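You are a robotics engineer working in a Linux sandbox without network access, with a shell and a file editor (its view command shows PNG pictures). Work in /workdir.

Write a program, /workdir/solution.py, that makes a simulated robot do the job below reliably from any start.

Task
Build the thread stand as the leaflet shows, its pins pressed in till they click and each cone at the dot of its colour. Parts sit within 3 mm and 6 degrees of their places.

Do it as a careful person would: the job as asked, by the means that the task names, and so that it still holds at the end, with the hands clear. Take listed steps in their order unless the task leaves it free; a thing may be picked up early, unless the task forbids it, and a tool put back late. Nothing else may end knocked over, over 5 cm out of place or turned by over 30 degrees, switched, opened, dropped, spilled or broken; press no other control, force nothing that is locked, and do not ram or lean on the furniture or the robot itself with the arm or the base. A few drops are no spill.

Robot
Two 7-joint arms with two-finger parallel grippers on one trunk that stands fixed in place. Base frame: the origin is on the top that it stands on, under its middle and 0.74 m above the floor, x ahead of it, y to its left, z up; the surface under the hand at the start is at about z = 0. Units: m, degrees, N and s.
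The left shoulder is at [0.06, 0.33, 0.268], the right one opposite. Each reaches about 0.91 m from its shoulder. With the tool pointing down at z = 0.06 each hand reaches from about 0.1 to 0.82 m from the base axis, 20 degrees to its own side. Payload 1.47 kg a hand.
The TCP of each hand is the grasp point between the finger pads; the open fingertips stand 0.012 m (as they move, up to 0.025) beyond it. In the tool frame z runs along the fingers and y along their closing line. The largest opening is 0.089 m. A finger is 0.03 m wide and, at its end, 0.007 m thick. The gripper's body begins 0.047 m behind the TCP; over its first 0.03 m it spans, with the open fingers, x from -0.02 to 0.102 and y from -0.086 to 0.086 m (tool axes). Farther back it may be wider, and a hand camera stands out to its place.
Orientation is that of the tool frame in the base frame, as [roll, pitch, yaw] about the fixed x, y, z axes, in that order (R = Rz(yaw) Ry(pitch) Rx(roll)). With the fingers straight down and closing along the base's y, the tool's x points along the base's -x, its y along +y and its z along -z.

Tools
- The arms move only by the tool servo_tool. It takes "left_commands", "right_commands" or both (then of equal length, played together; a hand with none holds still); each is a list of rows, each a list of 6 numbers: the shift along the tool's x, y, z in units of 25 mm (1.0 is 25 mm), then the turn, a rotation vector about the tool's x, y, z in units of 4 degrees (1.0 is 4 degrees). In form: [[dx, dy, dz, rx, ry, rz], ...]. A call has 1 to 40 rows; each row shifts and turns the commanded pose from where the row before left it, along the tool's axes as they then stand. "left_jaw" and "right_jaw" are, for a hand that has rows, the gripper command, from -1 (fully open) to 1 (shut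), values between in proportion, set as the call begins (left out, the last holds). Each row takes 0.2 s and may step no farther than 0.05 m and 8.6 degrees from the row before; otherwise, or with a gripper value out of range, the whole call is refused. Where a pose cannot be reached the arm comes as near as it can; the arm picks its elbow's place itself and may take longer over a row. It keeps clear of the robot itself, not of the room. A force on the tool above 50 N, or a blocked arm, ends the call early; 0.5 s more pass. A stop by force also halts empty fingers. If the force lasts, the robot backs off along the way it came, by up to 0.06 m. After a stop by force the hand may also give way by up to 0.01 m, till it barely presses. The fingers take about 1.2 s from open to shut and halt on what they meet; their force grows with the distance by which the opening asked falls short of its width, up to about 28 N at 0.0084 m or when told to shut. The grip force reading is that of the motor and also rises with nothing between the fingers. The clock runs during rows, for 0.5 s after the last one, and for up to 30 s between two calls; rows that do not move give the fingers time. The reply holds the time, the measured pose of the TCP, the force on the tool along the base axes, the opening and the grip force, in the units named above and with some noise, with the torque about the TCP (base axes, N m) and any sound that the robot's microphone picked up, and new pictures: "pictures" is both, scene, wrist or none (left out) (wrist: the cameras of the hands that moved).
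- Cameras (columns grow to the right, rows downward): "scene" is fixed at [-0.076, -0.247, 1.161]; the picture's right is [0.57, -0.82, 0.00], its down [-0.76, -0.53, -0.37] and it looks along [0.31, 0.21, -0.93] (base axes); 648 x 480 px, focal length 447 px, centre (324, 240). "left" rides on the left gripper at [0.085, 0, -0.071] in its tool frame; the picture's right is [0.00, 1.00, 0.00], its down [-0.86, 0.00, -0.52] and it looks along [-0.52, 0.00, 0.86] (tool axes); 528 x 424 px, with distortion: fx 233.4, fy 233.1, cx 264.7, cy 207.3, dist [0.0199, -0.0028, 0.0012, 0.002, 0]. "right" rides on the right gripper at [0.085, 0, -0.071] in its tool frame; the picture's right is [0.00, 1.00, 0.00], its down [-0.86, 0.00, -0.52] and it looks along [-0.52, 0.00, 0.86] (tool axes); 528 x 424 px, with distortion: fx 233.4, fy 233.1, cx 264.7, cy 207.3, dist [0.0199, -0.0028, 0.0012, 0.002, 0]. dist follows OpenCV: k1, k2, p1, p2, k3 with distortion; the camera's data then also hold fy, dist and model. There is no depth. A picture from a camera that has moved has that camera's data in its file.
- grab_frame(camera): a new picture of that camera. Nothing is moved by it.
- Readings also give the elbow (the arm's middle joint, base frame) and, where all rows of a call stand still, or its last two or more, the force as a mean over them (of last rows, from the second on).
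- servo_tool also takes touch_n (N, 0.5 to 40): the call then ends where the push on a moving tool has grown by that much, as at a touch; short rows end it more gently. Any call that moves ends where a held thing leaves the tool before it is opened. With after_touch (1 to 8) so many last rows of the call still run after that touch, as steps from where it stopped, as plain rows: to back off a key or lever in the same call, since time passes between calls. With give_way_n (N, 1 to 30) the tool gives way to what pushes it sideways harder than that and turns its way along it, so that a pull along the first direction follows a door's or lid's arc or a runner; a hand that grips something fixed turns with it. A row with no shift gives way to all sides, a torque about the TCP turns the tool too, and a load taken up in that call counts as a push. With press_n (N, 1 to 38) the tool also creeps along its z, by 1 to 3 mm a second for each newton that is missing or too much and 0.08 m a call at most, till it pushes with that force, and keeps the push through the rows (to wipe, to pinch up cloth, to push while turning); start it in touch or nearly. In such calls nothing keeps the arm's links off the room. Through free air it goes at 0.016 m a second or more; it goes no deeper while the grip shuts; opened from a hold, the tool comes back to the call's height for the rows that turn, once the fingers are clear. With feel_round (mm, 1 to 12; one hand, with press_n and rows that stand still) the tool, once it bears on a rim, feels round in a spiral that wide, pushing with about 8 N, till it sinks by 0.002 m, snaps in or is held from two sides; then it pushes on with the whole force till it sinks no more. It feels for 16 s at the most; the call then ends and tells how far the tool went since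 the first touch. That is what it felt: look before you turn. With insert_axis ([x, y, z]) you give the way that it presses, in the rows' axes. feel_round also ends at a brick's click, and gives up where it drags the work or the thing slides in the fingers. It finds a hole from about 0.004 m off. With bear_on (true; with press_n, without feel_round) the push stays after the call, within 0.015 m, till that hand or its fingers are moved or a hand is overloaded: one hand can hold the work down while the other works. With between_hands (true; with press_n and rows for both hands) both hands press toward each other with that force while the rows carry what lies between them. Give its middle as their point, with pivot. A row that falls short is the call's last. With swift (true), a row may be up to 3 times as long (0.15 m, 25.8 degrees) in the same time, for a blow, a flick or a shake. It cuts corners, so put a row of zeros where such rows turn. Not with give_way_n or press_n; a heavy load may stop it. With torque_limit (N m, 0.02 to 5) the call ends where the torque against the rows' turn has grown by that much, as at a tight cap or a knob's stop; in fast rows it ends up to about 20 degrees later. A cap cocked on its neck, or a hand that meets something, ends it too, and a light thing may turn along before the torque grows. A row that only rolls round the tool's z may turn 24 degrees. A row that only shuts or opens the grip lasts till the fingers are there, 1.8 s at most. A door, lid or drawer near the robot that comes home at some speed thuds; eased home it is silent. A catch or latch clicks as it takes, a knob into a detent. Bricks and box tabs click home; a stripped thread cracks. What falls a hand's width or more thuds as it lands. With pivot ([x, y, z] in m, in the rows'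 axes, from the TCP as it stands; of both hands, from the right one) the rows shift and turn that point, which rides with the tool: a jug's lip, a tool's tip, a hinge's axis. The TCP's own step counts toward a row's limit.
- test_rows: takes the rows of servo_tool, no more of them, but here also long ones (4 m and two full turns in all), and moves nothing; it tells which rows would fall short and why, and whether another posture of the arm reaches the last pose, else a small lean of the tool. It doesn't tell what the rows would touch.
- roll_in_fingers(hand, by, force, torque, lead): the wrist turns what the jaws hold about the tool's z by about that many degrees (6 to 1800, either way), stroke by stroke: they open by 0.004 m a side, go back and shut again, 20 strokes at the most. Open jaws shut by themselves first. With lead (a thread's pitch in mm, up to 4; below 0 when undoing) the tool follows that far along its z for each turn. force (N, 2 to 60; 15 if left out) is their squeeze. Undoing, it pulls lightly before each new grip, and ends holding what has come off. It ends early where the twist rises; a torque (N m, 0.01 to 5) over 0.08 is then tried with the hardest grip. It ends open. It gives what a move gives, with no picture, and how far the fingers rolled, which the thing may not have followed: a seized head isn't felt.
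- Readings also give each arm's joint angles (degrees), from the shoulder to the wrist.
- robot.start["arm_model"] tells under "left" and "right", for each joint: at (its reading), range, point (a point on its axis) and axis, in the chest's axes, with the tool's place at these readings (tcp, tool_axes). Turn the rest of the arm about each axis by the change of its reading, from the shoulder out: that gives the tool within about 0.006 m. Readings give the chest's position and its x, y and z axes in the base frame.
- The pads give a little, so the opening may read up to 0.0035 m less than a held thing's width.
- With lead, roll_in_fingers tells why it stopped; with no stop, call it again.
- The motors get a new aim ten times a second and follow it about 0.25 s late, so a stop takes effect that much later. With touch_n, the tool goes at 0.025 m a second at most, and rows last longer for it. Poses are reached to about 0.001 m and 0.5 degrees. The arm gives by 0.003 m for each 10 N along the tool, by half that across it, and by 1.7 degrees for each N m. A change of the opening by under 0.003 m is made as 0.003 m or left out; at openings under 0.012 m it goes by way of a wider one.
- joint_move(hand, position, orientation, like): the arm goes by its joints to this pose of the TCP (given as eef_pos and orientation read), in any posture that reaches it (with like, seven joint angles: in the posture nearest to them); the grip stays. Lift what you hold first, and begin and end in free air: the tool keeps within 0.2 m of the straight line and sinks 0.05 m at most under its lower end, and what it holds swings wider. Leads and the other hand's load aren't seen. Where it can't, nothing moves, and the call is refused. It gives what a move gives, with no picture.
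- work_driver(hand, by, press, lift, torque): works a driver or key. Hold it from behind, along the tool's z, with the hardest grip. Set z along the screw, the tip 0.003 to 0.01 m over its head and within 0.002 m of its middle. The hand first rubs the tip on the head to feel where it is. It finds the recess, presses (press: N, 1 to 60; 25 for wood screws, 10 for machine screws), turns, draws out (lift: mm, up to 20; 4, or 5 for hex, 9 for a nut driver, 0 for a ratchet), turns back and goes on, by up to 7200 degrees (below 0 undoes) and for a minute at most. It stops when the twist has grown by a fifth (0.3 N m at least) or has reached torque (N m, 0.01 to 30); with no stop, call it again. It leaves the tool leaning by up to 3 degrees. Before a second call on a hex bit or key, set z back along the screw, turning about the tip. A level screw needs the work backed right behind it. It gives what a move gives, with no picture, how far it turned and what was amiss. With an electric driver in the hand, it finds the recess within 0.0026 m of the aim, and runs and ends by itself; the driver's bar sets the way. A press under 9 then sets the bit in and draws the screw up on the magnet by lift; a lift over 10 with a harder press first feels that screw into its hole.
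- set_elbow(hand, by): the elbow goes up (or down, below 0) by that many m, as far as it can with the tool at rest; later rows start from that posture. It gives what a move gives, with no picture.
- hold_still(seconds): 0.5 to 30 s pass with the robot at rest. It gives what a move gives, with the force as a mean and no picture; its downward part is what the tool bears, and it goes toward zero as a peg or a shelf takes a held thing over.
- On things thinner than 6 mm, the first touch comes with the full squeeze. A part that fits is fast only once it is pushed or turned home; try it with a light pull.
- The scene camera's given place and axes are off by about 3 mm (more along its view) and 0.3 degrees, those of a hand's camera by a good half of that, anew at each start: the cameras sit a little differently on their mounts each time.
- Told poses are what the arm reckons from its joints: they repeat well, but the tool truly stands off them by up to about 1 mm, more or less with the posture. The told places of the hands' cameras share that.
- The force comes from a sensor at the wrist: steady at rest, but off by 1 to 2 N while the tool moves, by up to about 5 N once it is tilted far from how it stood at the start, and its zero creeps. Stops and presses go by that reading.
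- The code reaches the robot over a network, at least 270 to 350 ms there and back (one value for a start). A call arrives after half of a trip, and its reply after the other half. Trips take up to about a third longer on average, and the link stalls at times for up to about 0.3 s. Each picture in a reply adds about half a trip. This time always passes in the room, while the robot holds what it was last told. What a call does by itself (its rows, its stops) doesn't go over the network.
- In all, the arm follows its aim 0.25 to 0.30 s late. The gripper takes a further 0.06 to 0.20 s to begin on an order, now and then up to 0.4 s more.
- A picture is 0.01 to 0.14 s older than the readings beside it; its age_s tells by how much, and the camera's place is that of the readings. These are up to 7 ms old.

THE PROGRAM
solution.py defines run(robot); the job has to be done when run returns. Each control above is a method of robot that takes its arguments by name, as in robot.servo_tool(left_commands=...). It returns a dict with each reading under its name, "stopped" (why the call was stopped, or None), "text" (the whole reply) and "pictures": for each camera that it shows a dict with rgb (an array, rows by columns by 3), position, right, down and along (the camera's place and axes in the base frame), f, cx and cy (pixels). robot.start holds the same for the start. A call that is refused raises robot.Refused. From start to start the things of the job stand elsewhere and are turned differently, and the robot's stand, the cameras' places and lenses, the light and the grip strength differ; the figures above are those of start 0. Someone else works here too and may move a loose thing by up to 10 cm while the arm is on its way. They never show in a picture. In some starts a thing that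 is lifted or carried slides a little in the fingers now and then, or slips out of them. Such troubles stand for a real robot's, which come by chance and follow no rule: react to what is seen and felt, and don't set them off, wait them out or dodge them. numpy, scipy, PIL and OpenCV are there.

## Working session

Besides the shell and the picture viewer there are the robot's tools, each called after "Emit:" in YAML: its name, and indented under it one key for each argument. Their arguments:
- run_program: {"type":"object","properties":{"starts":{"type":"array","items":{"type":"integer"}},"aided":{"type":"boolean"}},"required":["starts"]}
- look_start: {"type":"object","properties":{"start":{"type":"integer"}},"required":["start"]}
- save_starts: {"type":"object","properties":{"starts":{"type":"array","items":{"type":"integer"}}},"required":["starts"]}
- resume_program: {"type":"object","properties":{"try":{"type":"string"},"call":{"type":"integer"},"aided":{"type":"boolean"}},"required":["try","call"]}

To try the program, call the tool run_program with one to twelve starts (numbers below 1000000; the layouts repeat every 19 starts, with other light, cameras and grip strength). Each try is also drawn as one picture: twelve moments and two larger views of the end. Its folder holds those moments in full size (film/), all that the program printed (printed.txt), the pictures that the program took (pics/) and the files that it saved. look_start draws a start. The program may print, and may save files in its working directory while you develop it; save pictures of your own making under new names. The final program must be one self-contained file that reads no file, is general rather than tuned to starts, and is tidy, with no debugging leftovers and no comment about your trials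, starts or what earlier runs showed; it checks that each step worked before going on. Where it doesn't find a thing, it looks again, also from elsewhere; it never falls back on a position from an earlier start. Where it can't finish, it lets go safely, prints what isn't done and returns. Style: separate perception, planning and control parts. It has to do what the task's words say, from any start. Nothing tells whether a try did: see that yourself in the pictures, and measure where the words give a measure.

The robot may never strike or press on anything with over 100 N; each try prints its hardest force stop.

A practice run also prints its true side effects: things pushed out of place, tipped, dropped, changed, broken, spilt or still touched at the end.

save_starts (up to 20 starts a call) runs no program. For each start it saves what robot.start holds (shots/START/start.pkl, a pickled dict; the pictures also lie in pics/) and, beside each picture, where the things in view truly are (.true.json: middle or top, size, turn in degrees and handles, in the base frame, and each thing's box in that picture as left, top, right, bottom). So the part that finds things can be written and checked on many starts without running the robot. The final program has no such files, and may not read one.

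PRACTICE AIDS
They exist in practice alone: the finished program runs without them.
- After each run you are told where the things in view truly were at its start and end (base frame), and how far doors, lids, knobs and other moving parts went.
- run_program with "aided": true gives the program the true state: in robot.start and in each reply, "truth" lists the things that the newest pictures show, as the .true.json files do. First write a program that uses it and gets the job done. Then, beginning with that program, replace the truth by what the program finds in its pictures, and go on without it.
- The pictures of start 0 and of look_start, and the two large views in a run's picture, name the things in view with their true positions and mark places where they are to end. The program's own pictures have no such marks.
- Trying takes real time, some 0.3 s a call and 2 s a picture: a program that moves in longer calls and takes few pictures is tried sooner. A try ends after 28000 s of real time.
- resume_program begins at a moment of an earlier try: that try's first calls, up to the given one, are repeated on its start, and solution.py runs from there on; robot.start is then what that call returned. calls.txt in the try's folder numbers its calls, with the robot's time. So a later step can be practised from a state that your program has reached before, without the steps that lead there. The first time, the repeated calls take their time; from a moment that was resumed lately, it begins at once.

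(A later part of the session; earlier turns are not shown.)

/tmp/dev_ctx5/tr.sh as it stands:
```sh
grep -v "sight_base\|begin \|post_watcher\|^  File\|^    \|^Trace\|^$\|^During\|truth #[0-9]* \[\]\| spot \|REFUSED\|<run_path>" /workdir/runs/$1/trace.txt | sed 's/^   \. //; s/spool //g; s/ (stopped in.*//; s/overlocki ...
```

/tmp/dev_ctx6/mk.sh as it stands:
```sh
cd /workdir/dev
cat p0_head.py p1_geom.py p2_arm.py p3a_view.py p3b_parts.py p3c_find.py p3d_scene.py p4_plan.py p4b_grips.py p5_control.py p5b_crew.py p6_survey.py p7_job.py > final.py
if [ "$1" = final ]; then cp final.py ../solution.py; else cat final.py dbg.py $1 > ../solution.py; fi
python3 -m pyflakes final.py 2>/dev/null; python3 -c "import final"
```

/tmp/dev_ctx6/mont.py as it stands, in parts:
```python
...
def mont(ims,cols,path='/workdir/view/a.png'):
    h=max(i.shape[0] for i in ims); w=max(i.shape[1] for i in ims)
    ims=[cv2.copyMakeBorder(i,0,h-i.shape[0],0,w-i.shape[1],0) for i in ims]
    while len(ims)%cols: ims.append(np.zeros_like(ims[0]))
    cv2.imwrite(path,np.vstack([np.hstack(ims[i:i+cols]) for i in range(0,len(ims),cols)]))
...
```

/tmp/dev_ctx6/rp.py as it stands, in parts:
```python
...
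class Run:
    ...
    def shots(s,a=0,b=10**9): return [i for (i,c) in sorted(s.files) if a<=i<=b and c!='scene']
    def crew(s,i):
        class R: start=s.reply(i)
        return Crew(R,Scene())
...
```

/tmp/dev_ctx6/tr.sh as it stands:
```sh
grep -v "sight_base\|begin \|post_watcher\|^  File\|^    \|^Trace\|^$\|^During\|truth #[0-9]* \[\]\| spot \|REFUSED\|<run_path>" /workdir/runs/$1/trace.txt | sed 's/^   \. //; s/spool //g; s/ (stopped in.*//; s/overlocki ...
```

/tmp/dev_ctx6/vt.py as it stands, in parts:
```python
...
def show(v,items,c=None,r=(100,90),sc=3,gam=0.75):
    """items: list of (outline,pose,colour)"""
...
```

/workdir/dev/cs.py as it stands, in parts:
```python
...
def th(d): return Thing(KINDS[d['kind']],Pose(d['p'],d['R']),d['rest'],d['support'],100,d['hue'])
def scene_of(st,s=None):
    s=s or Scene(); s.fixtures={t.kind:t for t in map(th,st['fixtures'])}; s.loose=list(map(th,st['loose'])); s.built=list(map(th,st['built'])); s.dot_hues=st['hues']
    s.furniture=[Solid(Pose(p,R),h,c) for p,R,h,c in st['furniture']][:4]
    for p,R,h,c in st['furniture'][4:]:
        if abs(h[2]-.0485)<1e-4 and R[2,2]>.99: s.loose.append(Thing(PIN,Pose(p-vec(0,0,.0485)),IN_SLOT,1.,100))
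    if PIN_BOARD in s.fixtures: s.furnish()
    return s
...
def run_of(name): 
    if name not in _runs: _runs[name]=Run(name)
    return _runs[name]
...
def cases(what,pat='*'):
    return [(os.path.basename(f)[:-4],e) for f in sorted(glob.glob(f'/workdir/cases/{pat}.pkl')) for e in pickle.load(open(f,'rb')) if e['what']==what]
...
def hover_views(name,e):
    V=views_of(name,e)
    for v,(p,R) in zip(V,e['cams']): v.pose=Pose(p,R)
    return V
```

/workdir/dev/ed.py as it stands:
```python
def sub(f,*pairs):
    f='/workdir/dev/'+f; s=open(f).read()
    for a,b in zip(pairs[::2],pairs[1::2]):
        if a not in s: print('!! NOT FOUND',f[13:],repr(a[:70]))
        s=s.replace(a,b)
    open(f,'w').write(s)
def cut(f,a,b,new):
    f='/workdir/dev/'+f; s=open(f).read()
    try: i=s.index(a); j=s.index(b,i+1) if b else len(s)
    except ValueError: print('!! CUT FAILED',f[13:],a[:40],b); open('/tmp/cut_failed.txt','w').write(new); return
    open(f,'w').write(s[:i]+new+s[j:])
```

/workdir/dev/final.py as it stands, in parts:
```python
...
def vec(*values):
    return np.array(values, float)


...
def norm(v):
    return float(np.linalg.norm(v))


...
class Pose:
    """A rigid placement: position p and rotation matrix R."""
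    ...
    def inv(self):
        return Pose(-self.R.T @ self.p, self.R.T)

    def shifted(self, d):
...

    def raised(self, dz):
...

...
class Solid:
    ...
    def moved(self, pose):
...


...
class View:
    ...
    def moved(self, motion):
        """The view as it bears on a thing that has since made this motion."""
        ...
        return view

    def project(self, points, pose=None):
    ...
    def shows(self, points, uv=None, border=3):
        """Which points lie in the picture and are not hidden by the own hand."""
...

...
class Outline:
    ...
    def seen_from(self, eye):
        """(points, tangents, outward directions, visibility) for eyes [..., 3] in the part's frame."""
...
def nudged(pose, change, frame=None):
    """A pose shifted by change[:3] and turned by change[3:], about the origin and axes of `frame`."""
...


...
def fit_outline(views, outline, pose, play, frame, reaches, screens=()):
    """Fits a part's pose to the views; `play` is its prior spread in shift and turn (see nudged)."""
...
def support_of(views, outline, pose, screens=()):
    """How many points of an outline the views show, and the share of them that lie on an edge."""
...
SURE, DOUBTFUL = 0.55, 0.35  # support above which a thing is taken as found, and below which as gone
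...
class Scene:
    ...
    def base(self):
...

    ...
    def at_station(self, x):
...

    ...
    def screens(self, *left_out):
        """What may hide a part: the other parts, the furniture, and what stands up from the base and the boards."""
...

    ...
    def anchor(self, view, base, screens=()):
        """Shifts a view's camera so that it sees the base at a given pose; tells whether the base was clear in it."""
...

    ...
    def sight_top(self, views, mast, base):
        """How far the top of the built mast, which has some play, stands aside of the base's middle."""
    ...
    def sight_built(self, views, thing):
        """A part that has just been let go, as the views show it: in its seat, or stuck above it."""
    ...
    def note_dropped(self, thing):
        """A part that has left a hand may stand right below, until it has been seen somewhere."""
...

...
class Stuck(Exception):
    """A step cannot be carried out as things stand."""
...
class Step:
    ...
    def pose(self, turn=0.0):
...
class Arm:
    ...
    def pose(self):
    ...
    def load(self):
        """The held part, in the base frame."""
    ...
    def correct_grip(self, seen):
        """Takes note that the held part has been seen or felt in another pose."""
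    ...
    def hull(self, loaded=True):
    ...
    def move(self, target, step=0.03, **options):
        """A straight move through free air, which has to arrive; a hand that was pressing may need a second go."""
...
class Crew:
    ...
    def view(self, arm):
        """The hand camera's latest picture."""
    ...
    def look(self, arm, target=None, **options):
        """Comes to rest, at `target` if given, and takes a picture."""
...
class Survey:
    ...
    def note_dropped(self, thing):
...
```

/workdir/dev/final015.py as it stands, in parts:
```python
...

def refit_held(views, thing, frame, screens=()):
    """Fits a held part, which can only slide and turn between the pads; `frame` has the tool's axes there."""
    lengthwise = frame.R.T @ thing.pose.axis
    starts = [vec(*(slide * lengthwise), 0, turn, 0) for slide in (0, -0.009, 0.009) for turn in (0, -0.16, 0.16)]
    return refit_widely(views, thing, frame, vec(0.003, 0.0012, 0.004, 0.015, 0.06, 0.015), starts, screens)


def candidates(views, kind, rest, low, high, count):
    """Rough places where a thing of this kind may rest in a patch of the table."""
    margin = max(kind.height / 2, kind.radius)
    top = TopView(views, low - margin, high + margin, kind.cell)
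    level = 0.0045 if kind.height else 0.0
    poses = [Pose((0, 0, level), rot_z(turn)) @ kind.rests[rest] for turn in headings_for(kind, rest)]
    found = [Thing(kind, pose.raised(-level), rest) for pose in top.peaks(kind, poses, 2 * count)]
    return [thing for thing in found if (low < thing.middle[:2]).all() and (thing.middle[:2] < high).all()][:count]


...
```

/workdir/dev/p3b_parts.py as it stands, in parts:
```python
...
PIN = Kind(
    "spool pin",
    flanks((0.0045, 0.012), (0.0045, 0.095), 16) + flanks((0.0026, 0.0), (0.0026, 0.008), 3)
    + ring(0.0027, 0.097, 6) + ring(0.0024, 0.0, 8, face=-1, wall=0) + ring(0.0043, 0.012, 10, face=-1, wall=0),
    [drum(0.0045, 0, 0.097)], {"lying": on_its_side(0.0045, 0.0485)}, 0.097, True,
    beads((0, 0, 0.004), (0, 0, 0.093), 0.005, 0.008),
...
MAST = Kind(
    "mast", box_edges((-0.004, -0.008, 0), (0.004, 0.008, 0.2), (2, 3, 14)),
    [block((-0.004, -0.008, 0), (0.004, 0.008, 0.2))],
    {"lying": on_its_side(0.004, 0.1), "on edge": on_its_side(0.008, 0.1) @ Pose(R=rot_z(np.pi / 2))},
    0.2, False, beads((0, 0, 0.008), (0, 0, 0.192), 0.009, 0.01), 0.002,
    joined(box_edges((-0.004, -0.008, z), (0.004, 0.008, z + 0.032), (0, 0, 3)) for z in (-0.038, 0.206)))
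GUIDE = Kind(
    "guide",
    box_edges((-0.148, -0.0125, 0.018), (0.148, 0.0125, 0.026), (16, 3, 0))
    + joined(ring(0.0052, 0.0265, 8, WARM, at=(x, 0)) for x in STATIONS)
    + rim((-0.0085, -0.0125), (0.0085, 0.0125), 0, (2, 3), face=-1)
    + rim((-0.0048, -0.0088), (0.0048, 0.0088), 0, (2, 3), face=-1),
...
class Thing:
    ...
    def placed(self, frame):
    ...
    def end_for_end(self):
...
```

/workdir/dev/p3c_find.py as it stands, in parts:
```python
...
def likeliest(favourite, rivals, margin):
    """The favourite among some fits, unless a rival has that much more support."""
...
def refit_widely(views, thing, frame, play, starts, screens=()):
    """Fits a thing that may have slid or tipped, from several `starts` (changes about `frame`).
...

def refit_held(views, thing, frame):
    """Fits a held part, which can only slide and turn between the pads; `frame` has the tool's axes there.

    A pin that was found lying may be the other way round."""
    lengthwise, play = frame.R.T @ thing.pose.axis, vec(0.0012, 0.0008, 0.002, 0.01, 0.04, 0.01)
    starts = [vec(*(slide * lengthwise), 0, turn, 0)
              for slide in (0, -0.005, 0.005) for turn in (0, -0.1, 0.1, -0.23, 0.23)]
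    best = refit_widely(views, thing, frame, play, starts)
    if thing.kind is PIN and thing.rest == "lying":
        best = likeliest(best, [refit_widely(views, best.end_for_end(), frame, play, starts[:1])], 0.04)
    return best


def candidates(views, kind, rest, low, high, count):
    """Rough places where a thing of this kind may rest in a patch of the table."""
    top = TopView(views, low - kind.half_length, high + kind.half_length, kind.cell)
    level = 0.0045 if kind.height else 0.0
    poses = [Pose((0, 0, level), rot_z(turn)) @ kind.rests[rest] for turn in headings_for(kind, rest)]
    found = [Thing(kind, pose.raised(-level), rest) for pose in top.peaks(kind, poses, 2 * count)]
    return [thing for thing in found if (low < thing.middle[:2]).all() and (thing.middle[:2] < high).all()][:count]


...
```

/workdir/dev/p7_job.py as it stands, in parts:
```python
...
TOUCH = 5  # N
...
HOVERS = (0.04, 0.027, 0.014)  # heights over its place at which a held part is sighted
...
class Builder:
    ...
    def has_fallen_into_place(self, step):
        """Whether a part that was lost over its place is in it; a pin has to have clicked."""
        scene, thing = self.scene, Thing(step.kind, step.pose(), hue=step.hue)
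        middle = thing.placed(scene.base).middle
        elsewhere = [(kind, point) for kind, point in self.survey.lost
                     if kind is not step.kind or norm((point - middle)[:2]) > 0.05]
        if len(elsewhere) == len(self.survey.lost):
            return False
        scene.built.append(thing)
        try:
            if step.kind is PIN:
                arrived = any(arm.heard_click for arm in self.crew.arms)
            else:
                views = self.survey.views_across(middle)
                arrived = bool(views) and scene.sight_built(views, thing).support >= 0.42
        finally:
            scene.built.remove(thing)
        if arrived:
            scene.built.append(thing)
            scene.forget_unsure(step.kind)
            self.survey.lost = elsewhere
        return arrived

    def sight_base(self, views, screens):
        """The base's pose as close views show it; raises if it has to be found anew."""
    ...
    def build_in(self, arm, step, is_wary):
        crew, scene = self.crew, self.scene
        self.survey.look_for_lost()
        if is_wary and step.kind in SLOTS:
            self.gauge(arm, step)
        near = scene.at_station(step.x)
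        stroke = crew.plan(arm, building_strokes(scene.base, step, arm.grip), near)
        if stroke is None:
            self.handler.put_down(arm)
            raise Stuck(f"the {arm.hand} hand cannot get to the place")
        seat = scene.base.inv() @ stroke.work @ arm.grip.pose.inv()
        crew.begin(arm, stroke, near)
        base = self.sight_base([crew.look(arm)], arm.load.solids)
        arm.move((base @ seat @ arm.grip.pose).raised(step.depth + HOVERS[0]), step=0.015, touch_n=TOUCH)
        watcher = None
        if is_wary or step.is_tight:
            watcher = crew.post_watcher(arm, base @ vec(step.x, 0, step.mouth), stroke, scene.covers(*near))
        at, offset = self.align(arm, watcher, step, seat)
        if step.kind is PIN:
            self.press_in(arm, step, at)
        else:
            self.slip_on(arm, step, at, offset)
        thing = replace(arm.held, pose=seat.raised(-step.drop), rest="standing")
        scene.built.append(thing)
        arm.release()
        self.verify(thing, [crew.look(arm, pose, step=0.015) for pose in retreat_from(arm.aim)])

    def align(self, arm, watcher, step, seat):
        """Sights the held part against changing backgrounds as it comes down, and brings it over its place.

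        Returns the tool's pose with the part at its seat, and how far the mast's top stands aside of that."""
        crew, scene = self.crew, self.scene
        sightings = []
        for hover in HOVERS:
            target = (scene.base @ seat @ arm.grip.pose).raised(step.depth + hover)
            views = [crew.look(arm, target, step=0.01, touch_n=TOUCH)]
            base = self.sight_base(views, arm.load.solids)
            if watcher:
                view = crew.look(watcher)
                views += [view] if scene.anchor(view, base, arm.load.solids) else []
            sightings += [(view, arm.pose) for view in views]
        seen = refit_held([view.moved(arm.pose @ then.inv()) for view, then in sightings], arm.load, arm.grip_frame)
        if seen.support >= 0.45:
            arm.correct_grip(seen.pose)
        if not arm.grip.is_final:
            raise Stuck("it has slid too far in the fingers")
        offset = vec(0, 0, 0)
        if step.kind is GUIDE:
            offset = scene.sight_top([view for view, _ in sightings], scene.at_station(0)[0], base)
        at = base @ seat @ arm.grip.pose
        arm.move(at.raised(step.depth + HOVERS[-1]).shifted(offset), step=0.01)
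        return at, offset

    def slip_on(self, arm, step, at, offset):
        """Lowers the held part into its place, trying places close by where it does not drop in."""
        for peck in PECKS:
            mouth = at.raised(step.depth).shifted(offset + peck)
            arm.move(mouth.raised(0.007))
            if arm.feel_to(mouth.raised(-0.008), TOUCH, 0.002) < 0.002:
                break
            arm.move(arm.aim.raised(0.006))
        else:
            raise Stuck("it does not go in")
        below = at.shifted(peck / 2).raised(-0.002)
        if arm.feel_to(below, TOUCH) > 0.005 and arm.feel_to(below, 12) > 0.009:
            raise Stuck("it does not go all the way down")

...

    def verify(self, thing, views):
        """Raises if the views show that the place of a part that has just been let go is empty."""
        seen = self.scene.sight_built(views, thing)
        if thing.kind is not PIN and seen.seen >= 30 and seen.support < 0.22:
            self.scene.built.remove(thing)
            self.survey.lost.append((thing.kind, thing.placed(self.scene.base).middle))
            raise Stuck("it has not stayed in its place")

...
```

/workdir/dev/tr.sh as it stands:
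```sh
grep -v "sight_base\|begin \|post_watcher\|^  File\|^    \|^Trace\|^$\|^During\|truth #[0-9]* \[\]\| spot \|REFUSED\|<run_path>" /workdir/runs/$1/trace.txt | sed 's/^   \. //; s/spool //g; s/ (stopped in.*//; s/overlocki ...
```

```bash
cd /workdir/dev; sh tr.sh 021_start123 160 | awk '/cone 4: done/{f=1} f'
```

```text
cone 4: done
#475 sight mast/in [ 488.7 -184.9  109. ] s0.88/34 d [-0.   0.2  0. ] up1.00
#476 sight mast/in [ 489.3 -184.8  108.8] s0.83/68 d [ 0.6  0.1 -0.2] up1.00
#477 feel_to 5N left -0.1 z 0.1787 F[1.1, 0.3, 0.4] w0.0256
#477 take mast/in [ 488.7 -184.9  108.7] s0.88/31 d [-0.6 -0.1 -0.2]
#478 close_on right w0.008 g27.6 lean 0 hold [  0.   0. 158.] play 0.018
mast: the mast has slipped out of the right hand
#491 confirm 2v hint mast/ly [ 493.5 -292.3    8.5] s0.81/52 -> mast/ly [ 489.8 -285.8   24.9] s0.74/106
#493 sight mast/ly [ 490.  -286.3   25.1] s0.80/41 d [ 0.2 -0.5  0.3] up0.20
#494 sight mast/ly [ 490.  -288.9   23.9] s0.88/62 d [ 0.  -2.6 -1.2] up0.20
#495 feel_to 5N left -0.2 z 0.0451 F[1.3, 0.2, 1.0] w0.034
#495 take mast/ly [ 490.2 -290.4   24.5] s0.98/7 d [ 0.1 -1.4  0.6]
#496 close_on right w0.016 g27.8 lean 45 hold [  0.   0. 158.] play 0.018
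mast: the mast has slipped out of the right hand
#499 feel_to 20N left -0.5 z 0.1601 F[1.3, 0.2, 0.7] w0.034
#507 confirm 2v hint mast/ly [ 494.4 -284.2    8.6] s0.72/52 -> mast/ly [ 489.6 -284.2   25.1] s0.75/107
#509 sight mast/ly [ 489.1 -286.5   25.2] s0.84/41 d [-0.5 -2.3  0.1] up0.21
#510 sight mast/ly [ 489.1 -288.    23.3] s0.83/82 d [ 0.  -1.6 -1.9] up0.20
#511 feel_to 5N left 0.2 z 0.0427 F[1.4, 0.4, 0.9] w0.0336
#511 take mast/ly [ 489.5 -288.4   23.1] s0.86/31 d [ 0.4 -0.3 -0.2]
#512 close_on right w0.016 g27.8 lean 30 hold [  0.   0. 158.] play 0.018
#516 feel_to 5N left 11.7 z 0.1849 F[1.1, 0.4, 1.1] w0.016
#517 feel_to 20N left 0.4 z 0.3045 F[1.4, 0.1, -0.4] w0.016
#517 gauge hold [  0.   -0.  157.8]
#535 refit_held mast d[-1.4 -0.2  1. ] r[-0.2  0.6 -0.3] foot[-0.  -0.1 -0.2] s0.47/176
#538 feel_to 5N left 9.6 z 0.2150 F[1.2, 0.1, 1.4] w0.016
#541 feel_to 5N left 9.6 z 0.2150 F[0.9, 0.2, 1.1] w0.016
#544 feel_to 5N left 9.6 z 0.2150 F[1.2, 0.1, 1.3] w0.016
#547 feel_to 5N left 9.9 z 0.2153 F[1.2, -0.1, 1.1] w0.016
#550 feel_to 5N left 9.7 z 0.2151 F[1.2, 0.1, 0.9] w0.016
#553 feel_to 5N left -0.7 z 0.2047 F[1.6, 0.1, 0.2] w0.016
#554 feel_to 5N left 3.3 z 0.1847 F[1.2, 0.8, 1.4] w0.016
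#557 sight_built mast 2v d[ 0.3  1.1 -0. ] tilt 1.0 s0.26/54
mast: done
#561 sight guide/st [ 317.3 -333.6   22. ] s0.86/57 d [0.8 0.5 0. ] up1.00
#562 sight guide/st [ 317.4 -333.8   22. ] s0.83/112 d [ 0.1 -0.2  0. ] up1.00
#563 feel_to 5N left -0.1 z 0.0449 F[1.3, 0.5, 0.8] w0.0433
#563 take guide/st [ 318.2 -334.2   21.8] s0.71/36 d [ 0.8 -0.3 -0.2]
#564 close_on right w0.0248 g28.0 lean 0 hold [ 0.  0. 24.] play 0.018
#575 refit_held guide d[-0.5 -0.3 -0.2] r[ 0.5  0.3 -0. ] foot[ 0.1 -0.6  0.2] s0.66/240
#575 sight_top [ 0. -0.  0.]
#578 feel_to 5N left -0.1 z 0.2448 F[1.2, 0.1, 0.3] w0.0248
#579 feel_to 5N left -0.8 z 0.2341 F[1.1, 0.6, 0.0] w0.0248
#582 sight_built guide 2v d[-3.8  0.5 -3.4] tilt 0.9 s0.43/110
guide: done
The thread stand is built.
```

View /workdir/runs/021_start123/film.png

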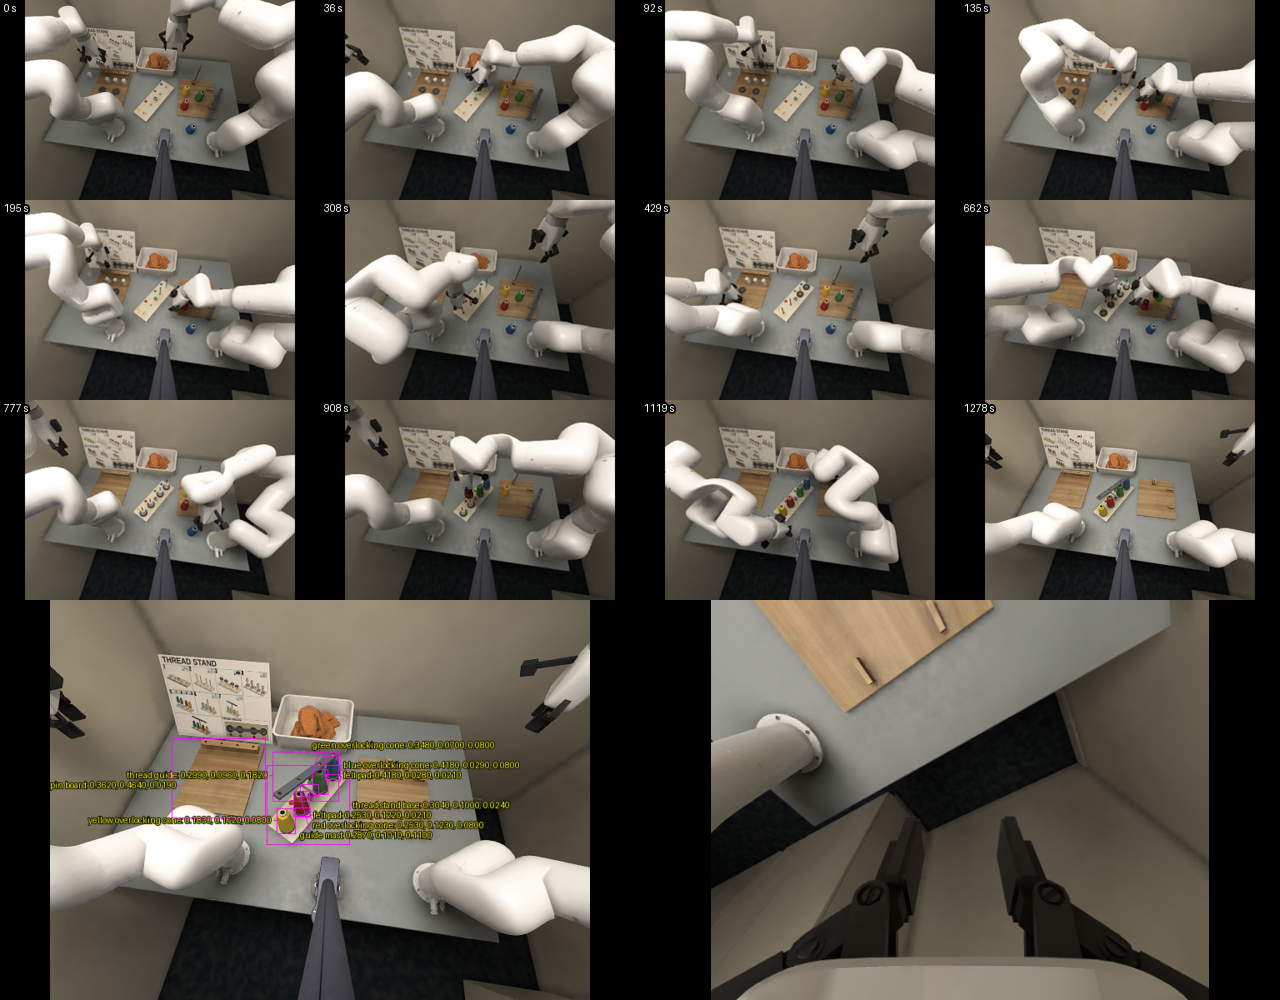

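```bash
cd /workdir/dev; cat extract.py | head -60; time python3 extract.py sol021.py 021_start123
```

```text
"""python3 extract.py SOLFILE RUN...  -> /workdir/cases/RUN.pkl: scene states at spot() and pick_up() calls"""
import sys,os,io,contextlib,pickle; sys.path.insert(0,'/workdir/dev')
import rp
os.makedirs('/workdir/cases',exist_ok=True); os.chdir('/tmp')
import types
for name in sys.argv[2:]:
    M=types.ModuleType('sol'); sys.modules['sol']=M; exec(open('/workdir/dev/'+sys.argv[1]).read(),M.__dict__)
    R=rp.Run(name); out=[]
    def th(t): return dict(kind=t.kind.name,p=t.pose.p,R=t.pose.R,rest=t.rest,support=t.support,hue=t.hue)
    def state(s): return dict(fixtures=[th(t) for t in s.fixtures.values()],loose=[th(t) for t in s.loose],built=[th(t) for t in s.built],hues=s.dot_hues,
        furniture=[(x.pose.p,x.pose.R,x.half,x.corner) for x in s.furniture])
    cv=M.Crew.view
    def view(c,a):
        v=cv(c,a); v.tag=(R.i,a.hand,a.mount.p,a.mount.R,a.tint); return v
    M.Crew.view=view
    sp=M.Scene.spot
    def spot(s,V,kind,c,rad):
        e=dict(what='spot',i=R.i,views=[v.tag for v in V],kind=kind.name,c=c,rad=rad,before=state(s)); sp(s,V,kind,c,rad); e['after']=state(s); out.append(e)
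    M.Scene.spot=spot
    pl=M.Handler.pick_up
    def pu(h,things):
        out.append(dict(what='pick',i=R.i,thing=th(things[0]),state=state(h.scene),q=[a.q for a in h.crew.arms])); return pl(h,things)
    M.Handler.pick_up=pu
    cf=M.Scene.confirm
    def confirm(s,V,hint):
        e=dict(what='confirm',i=R.i,views=[v.tag for v in V],hint=th(hint),before=state(s)); r=e['ok']=cf(s,V,hint); e['after']=state(s); out.append(e); return r
    M.Scene.confirm=confirm
    an=M.Scene.anchor
    def anchor(s,v,*a):
        r=an(s,v,*a); f=sys._getframe(1).f_locals
        if 'hover' in f:
            V=f['views']+[v]*r; arm=f['arm']
            out.append(dict(what='hover',i=R.i,hover=f['hover'],views=[x.tag for x in V],cams=[(x.pose.p,x.pose.R) for x in V],load=th(arm.load),frame=(arm.grip_frame.p,arm.grip_frame.R),state=state(s)))
        return r
    M.Scene.anchor=anchor
    R.stop=int(os.environ.get("STOP",10**9))
    with contextlib.redirect_stdout(io.StringIO()):
        try: M._run(M._Rec(R))
        except Exception as e: print(name,'ended',repr(e),R.i,len(R.log),file=sys.stderr)
    pickle.dump(out,open(f'/workdir/cases/{name}.pkl','wb')); print(name,len(out),R.i,len(R.log),flush=True)
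021_start123 61 584 585
real	1m9.437s
user	1m8.728s
sys	0m0.800s
```

```bash
cd /workdir/dev; ./py <<'E'
from cs import *
H=[(n,e) for n,e in cases('hover','021_start123') if e['load']['kind']=='mast']
ims=[]
for n,e in H[::2]:
    t=th(e['load']); s=scene_of(e['state'])
    for v,k in zip(hover_views(n,e),e['views']):
        im=np.ascontiguousarray(v.rgb[...,::-1].clip(0,255).astype(np.uint8))
        P,_,_,vis=MAST.outline.seen_from(t.pose.inv()@v.pose.p); W=t.pose@P
        for uv in v.project(W[vis&v.shows(W)]): cv2.circle(im,tuple(uv.round().astype(int).tolist()),1,(0,255,0),-1)
        ims.append(lab(show(v,[(MAST.outline,t.pose,(0,255,0))],c=t.pose@vec(0,0,.07),r=(110,110),sc=3),k[0]))
        print(k[0],k[1],(s.base.inv()@v.pose.p*1e3).round())
R=run_of('021_start123')
for i in (555,556,557): 
    if i in R.shots(): ims.append(lab(show(R.view(i),c=s.base@vec(0,0,.1),r=(110,110),sc=3),i))
mont([cv2.resize(i,None,fx=.72,fy=.72,interpolation=cv2.INTER_AREA) for i in ims],3)
E
```

```text
530 right [117.   1. 275.]
531 left [ -98. -165.  218.]
534 right [117.   0. 249.]
535 left [ -98. -165.  218.]
```

View /workdir/view/a.png

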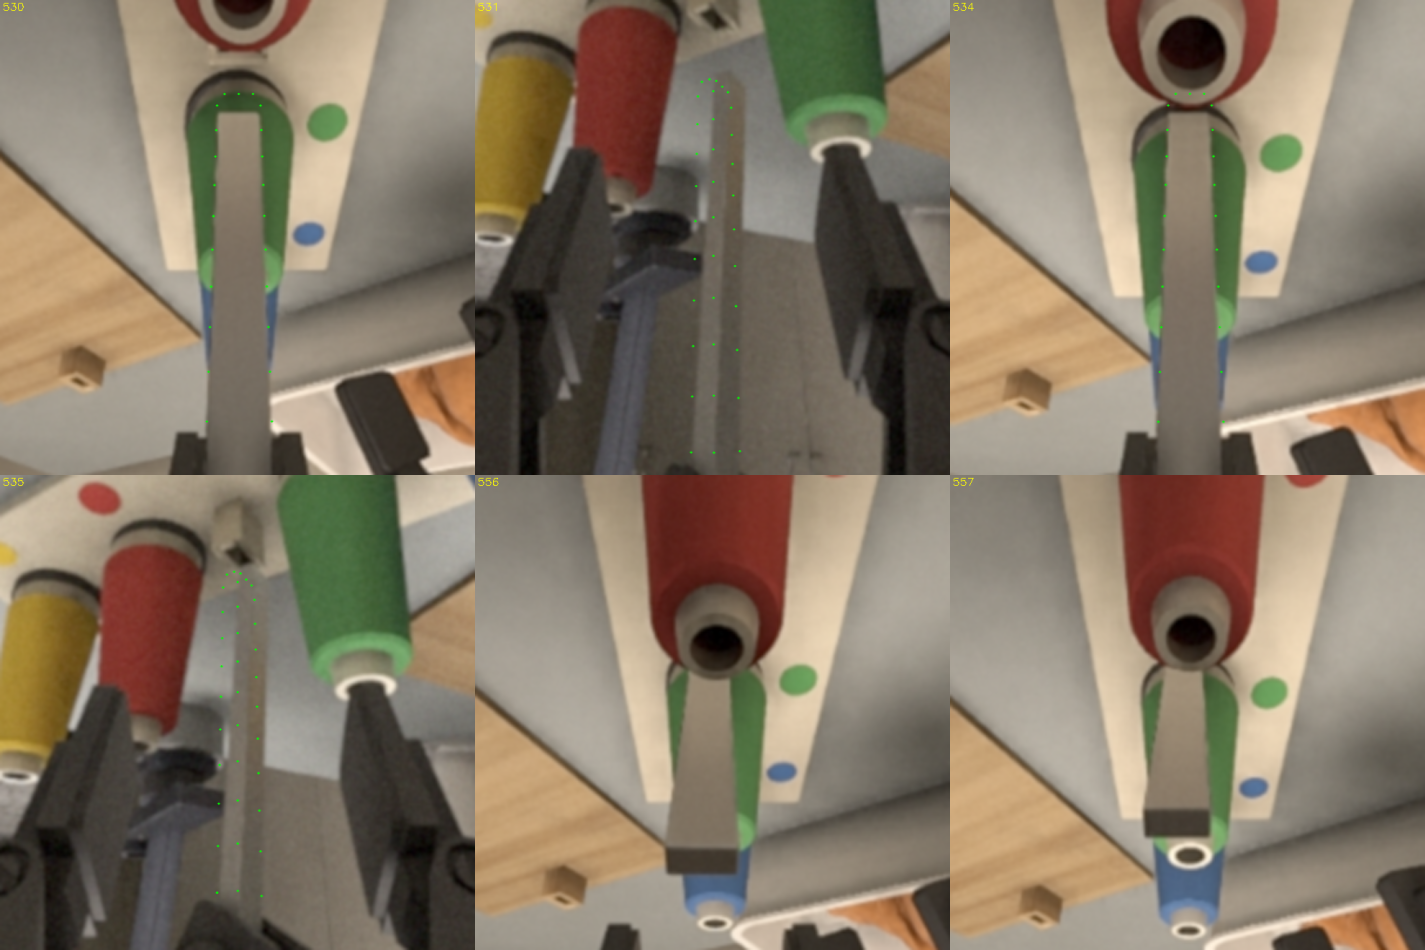

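```bash
cd /workdir/dev; cat > evheld.py <<'E'
from cs import *
def held_sets(pat,kind=None):
    """(name, i, views moved to the last pose, load, frame, scene)"""
    H=cases('hover',pat); out=[]; cur=[]
    for n,e in H:
        if kind and e['load']['kind']!=kind: continue
        if e['hover']==HOVERS[0]: cur=[]
        cur.append((n,e))
        if e['hover']==HOVERS[-1] and len(cur)==3:
            t=th(e['load']); V=[v.moved(t.pose@th(x['load']).pose.inv()) for m,x in cur for v in hover_views(m,x)]
            out.append((n,e['i'],V,t,Pose(*e['frame']),scene_of(e['state'])))
    return out
E
./py <<'E'
from evheld import *
n,i,V,t,fr,s=held_sets('021_start123','mast')[0]
play=vec(0.0012, 0.0008, 0.002, 0.01, 0.04, 0.01); L=fr.R.T@t.pose.axis
for turn in (0,-.03,.03,-.05,.05,-.075,.075,-.1,.1):
    f=fit_outline(V,MAST.outline,nudged(t.pose,vec(0,0,0,0,turn,0),fr),play,fr,(4,3,2,1.5))
    print(turn,round(f.support,2),f.seen,(s.base.inv().R@(f.pose.p-t.pose.p)*1e3).round(1),[round(support_of([v],MAST.outline,f.pose).support,2) for v in V])
E
```

```text
0 0.47 176 [-0.1  0.1 -0.2] [0.69, 0.3, 0.73, 0.31, 0.6, 0.37]
-0.03 0.84 179 [-8.2  0.1 -1.3] [0.88, 0.88, 0.9, 0.78, 0.85, 0.77]
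0.03 0.42 181 [ 3.9  0.9 -2.6] [0.62, 0.28, 0.52, 0.38, 0.5, 0.31]
-0.05 0.84 180 [-8.2  0.1 -1.3] [0.88, 0.88, 0.9, 0.78, 0.85, 0.77]
0.05 0.42 177 [ 8.3  1.1 -0.3] [0.63, 0.3, 0.65, 0.29, 0.55, 0.32]
-0.075 0.84 179 [-8.2  0.1 -1.3] [0.88, 0.88, 0.9, 0.78, 0.85, 0.77]
0.075 0.36 177 [10.  -0.8 -0.3] [0.47, 0.32, 0.42, 0.29, 0.48, 0.25]
-0.1 0.49 176 [-14.1  -0.1   0.2] [0.76, 0.3, 0.78, 0.29, 0.72, 0.35]
0.1 0.39 177 [15.4  1.7  0.8] [0.59, 0.25, 0.49, 0.28, 0.54, 0.31]
```

```bash
cd /workdir/dev; ./py <<'E'
import re,glob,collections,numpy as np
for what,pat in (('held',r'#(\d+) refit_held ([a-z ]+?) d\[.*s(\d\.\d\d)/(\d+)'),('built',r'#(\d+) sight_built ([a-z ]+?) \dv d\[.*s(\d\.\d\d)/(\d+)')):
    D=collections.defaultdict(list)
    for f in sorted(glob.glob('/workdir/runs/01[89]_*/trace.txt')+glob.glob('/workdir/runs/02*/trace.txt')):
        for i,k,s,n in re.findall(pat,open(f).read()): D[k].append((float(s),int(n),f.split('/')[3][:3]+'/'+f.split('/')[3].split('start')[1]+'#'+i))
    for k,v in D.items():
        v.sort(); print(what,k,len(v),np.percentile([x[0] for x in v],[5,25,50,90]).round(2),'seen',np.percentile([x[1] for x in v],[0,5,50]),[f'{a}/{b} {c}' for a,b,c in v[:5]])
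E
```

```text
held spool pin 196 [0.65 0.72 0.76 0.82] seen [ 50.  109.5 126. ] ['0.52/73 020/111#144', '0.6/122 021/122#76', '0.6/140 021/119#122', '0.61/112 020/107#77', '0.62/129 018/85#147']
held felt pad 165 [0.43 0.58 0.63 0.71] seen [94. 96. 99.] ['0.4/99 021/114#173', '0.4/128 020/111#339', '0.4/156 018/80#238', '0.4/179 020/105#224', '0.41/157 020/111#377']
held cone holder 157 [0.46 0.49 0.52 0.58] seen [ 68. 126. 132.] ['0.43/133 019/96#269', '0.45/130 019/95#308', '0.45/131 019/96#307', '0.45/136 019/92#245', '0.45/137 021/113#299']
held cone 151 [0.56 0.64 0.67 0.72] seen [124.  132.5 222. ] ['0.45/214 018/81#366', '0.46/215 020/110#405', '0.51/217 018/76#382', '0.53/215 021/114#391', '0.53/220 018/85#441']
held mast 37 [0.71 0.82 0.84 0.9 ] seen [58.  72.2 83. ] ['0.47/176 021/123#535', '0.64/141 020/100#540', '0.73/86 020/107#484', '0.76/73 019/88#525', '0.77/136 018/87#451']
held guide 34 [0.56 0.61 0.66 0.75] seen [ 84.   95.6 220.5] ['0.53/251 021/112#457', '0.56/231 021/114#499', '0.56/233 018/76#490', '0.56/236 019/93#468', '0.56/236 019/97#476']
built spool pin 186 [0.6  0.74 0.8  0.86] seen [100. 102. 102.] ['0.48/102 018/80#119', '0.54/106 018/82#112', '0.56/102 020/109#293', '0.56/103 020/109#215', '0.58/102 018/76#83']
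built felt pad 166 [0.73 0.76 0.79 0.83] seen [79. 80. 83.] ['0.1/79 019/90#165', '0.71/83 021/120#251', '0.71/84 019/96#152', '0.72/81 018/76#244', '0.72/84 018/81#160']
built cone holder 151 [0.45 0.52 0.55 0.71] seen [100. 100. 102.] ['0.23/101 020/111#434', '0.3/100 020/111#711', '0.38/102 019/96#257', '0.43/101 018/80#289', '0.44/100 019/95#277']
built cone 144 [0.78 0.8  0.82 0.86] seen [164. 164. 164.] ['0.75/166 020/104#427', '0.77/164 021/122#426', '0.77/166 018/85#448', '0.77/166 019/96#334', '0.77/166 019/96#353']
built mast 36 [0.68 0.77 0.8  0.86] seen [54. 80. 80.] ['0.26/54 021/123#557', '0.66/98 020/108#515', '0.69/80 020/107#491', '0.74/80 018/84#413', '0.74/80 020/109#651']
built guide 35 [0.76 0.79 0.82 0.86] seen [110. 110. 110.] ['0.43/110 021/123#582', '0.75/110 021/116#487', '0.76/110 019/97#483', '0.76/168 020/109#670', '0.77/110 018/85#501']
```

```bash
cd /workdir/dev; python3 - <<'E'
from ed import *
cut('p3c_find.py','def refit_held(','def candidates','''def refit_held(views, thing, frame, screens=()):
    """Fits a held part, which can only slide and turn between the pads; `frame` has the tool's axes there.

    A pin that was found lying may be the other way round."""
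    lengthwise, play = frame.R.T @ thing.pose.axis, vec(0.0012, 0.0008, 0.002, 0.01, 0.04, 0.01)
    lever = np.linalg.norm(thing.pose @ thing.kind.hull[:, :3] - frame.p, axis=1).max()
    turns = np.linspace(-0.26, 0.26, 2 * max(int(lever / 0.017), 2) + 1)
    starts = [vec(*(slide * lengthwise), 0, turn, 0) for slide in (0, -0.005, 0.005) for turn in sorted(turns, key=abs)]
    starts[0] = np.zeros(6)
    best = refit_widely(views, thing, frame, play, starts, screens)
    if thing.kind is PIN and thing.rest == "lying":
        best = likeliest(best, [refit_widely(views, best.end_for_end(), frame, play, starts[:1])], 0.04)
    return best


''')
sub('p3c_find.py','''    turns = np.linspace(-0.26, 0.26, 2 * max(int(lever / 0.017), 2) + 1)
    starts = [vec(*(slide * lengthwise), 0, turn, 0) for slide in (0, -0.005, 0.005) for turn in sorted(turns, key=abs)]
    starts[0] = np.zeros(6)
''','''    turns = [0] + [side * turn for turn in np.arange(0, 0.27, min(0.0045 / lever, 0.12))[1:] for side in (-1, 1)]
    starts = [vec(*(slide * lengthwise), 0, turn, 0) for slide in (0, -0.005, 0.005) for turn in turns]
''')
cut('p7_job.py','    def align(self','    def slip_on','''    def watch(self, arm, watcher, target=None):
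        """Views of the held part over the base, by the own camera and by the watcher's; brings the base up to date."""
        views = [self.crew.look(arm, target, step=0.01, touch_n=TOUCH)]
        base = self.sight_base(views, arm.load.solids)
        if watcher:
            view = self.crew.look(watcher)
            views += [view] if self.scene.anchor(view, base, arm.load.solids) else []
        return views

    def align(self, arm, watcher, step, seat):
        """Sights the held part against changing backgrounds as it comes down, and brings it over its place.

        Returns the tool's pose with the part at its seat, and how far the mast's top stands aside of that."""
        scene, sightings = self.scene, []
        for hover in HOVERS:
            views = self.watch(arm, watcher, (scene.base @ seat @ arm.grip.pose).raised(step.depth + hover))
            sightings += [(view, arm.pose) for view in views]
        seen = refit_held([view.moved(arm.pose @ then.inv()) for view, then in sightings], arm.load, arm.grip_frame)
        if seen.support >= 0.45:
            arm.correct_grip(seen.pose)
        if not arm.grip.is_final:
            raise Stuck("it has slid too far in the fingers")
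        offset = vec(0, 0, 0)
        if step.kind is GUIDE:
            offset = scene.sight_top([view for view, _ in sightings], scene.at_station(0)[0], scene.base)
        at = scene.base @ seat @ arm.grip.pose
        arm.move(at.raised(step.depth + HOVERS[-1]).shifted(offset), step=0.01)
        return at, offset

    def check_foot(self, arm, watcher):
        """Raises if the held mast has gone down beside its socket, where it gets just as deep as in it."""
        views = self.watch(arm, watcher)
        seen = refit_held(views, arm.load, arm.grip_frame, self.scene.screens())
        if len(views) > 1 and seen.support >= SURE and norm((seen.pose.p - self.scene.base.p)[:2]) > 0.008:
            arm.correct_grip(seen.pose)
            raise Stuck("it has gone down beside its socket")

''')
sub('p7_job.py','''            self.slip_on(arm, step, at, offset)
''','''            self.slip_on(arm, step, at, offset)
        if step.kind is MAST:
            self.check_foot(arm, watcher)
''',
'''        self.verify(thing, [crew''','''        self.verify(step, thing, [crew''',
'''    def verify(self, thing, views):
        """Raises if the views show that the place of a part that has just been let go is empty."""
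        seen = self.scene.sight_built(views, thing)
        if thing.kind is not PIN and seen.seen >= 30 and seen.support < 0.22:
            self.scene.built.remove(thing)
            self.survey.lost.append((thing.kind, thing.placed(self.scene.base).middle))
''','''    def verify(self, step, thing, views):
        """Raises unless the views show a part that has just been let go in its place; a pin has clicked."""
        seen = self.scene.sight_built(views, thing)
        if step.kind is not PIN and seen.seen >= 30 and seen.support < (SURE if step.is_tight else 0.22):
            self.scene.built.remove(thing)
            self.survey.note_dropped(thing.placed(self.scene.base))
''',
'.support >= 0.42','.support >= (SURE if step.is_tight else 0.42)')
E
sh mk.sh trace.py; ./py <<'E'
from evheld import *
n,i,V,t,fr,s=held_sets('021_start123','mast')[0]
t0=time.time(); f=refit_held(V,t,fr); print(f.support,(f.pose.p-t.pose.p)*1e3,time.time()-t0)
ims=[]
for d in ('114','120','119'):
    F=sorted(glob.glob(f'/workdir/runs/021_start{d}/film/*')); print([os.path.basename(f) for f in F][:2],len(F))
    a,b=cv2.imread(F[0]),cv2.imread([f for f in F if cv2.imread(f).shape==cv2.imread(F[0]).shape][-1])
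    ims+=[lab(a,d),b,cv2.absdiff(a,b)*2]
mont([cv2.resize(i,(432,320),interpolation=cv2.INTER_AREA) for i in ims],3)
E
```

```text
0.8377239111510392 [ 7.08 -4.2  -1.25] 1.6813623905181885
['00_0s.png', '01_43s.png'] 12
['00_0s.png', '01_43s.png'] 12
['00_0s.png', '01_45s.png'] 12
```

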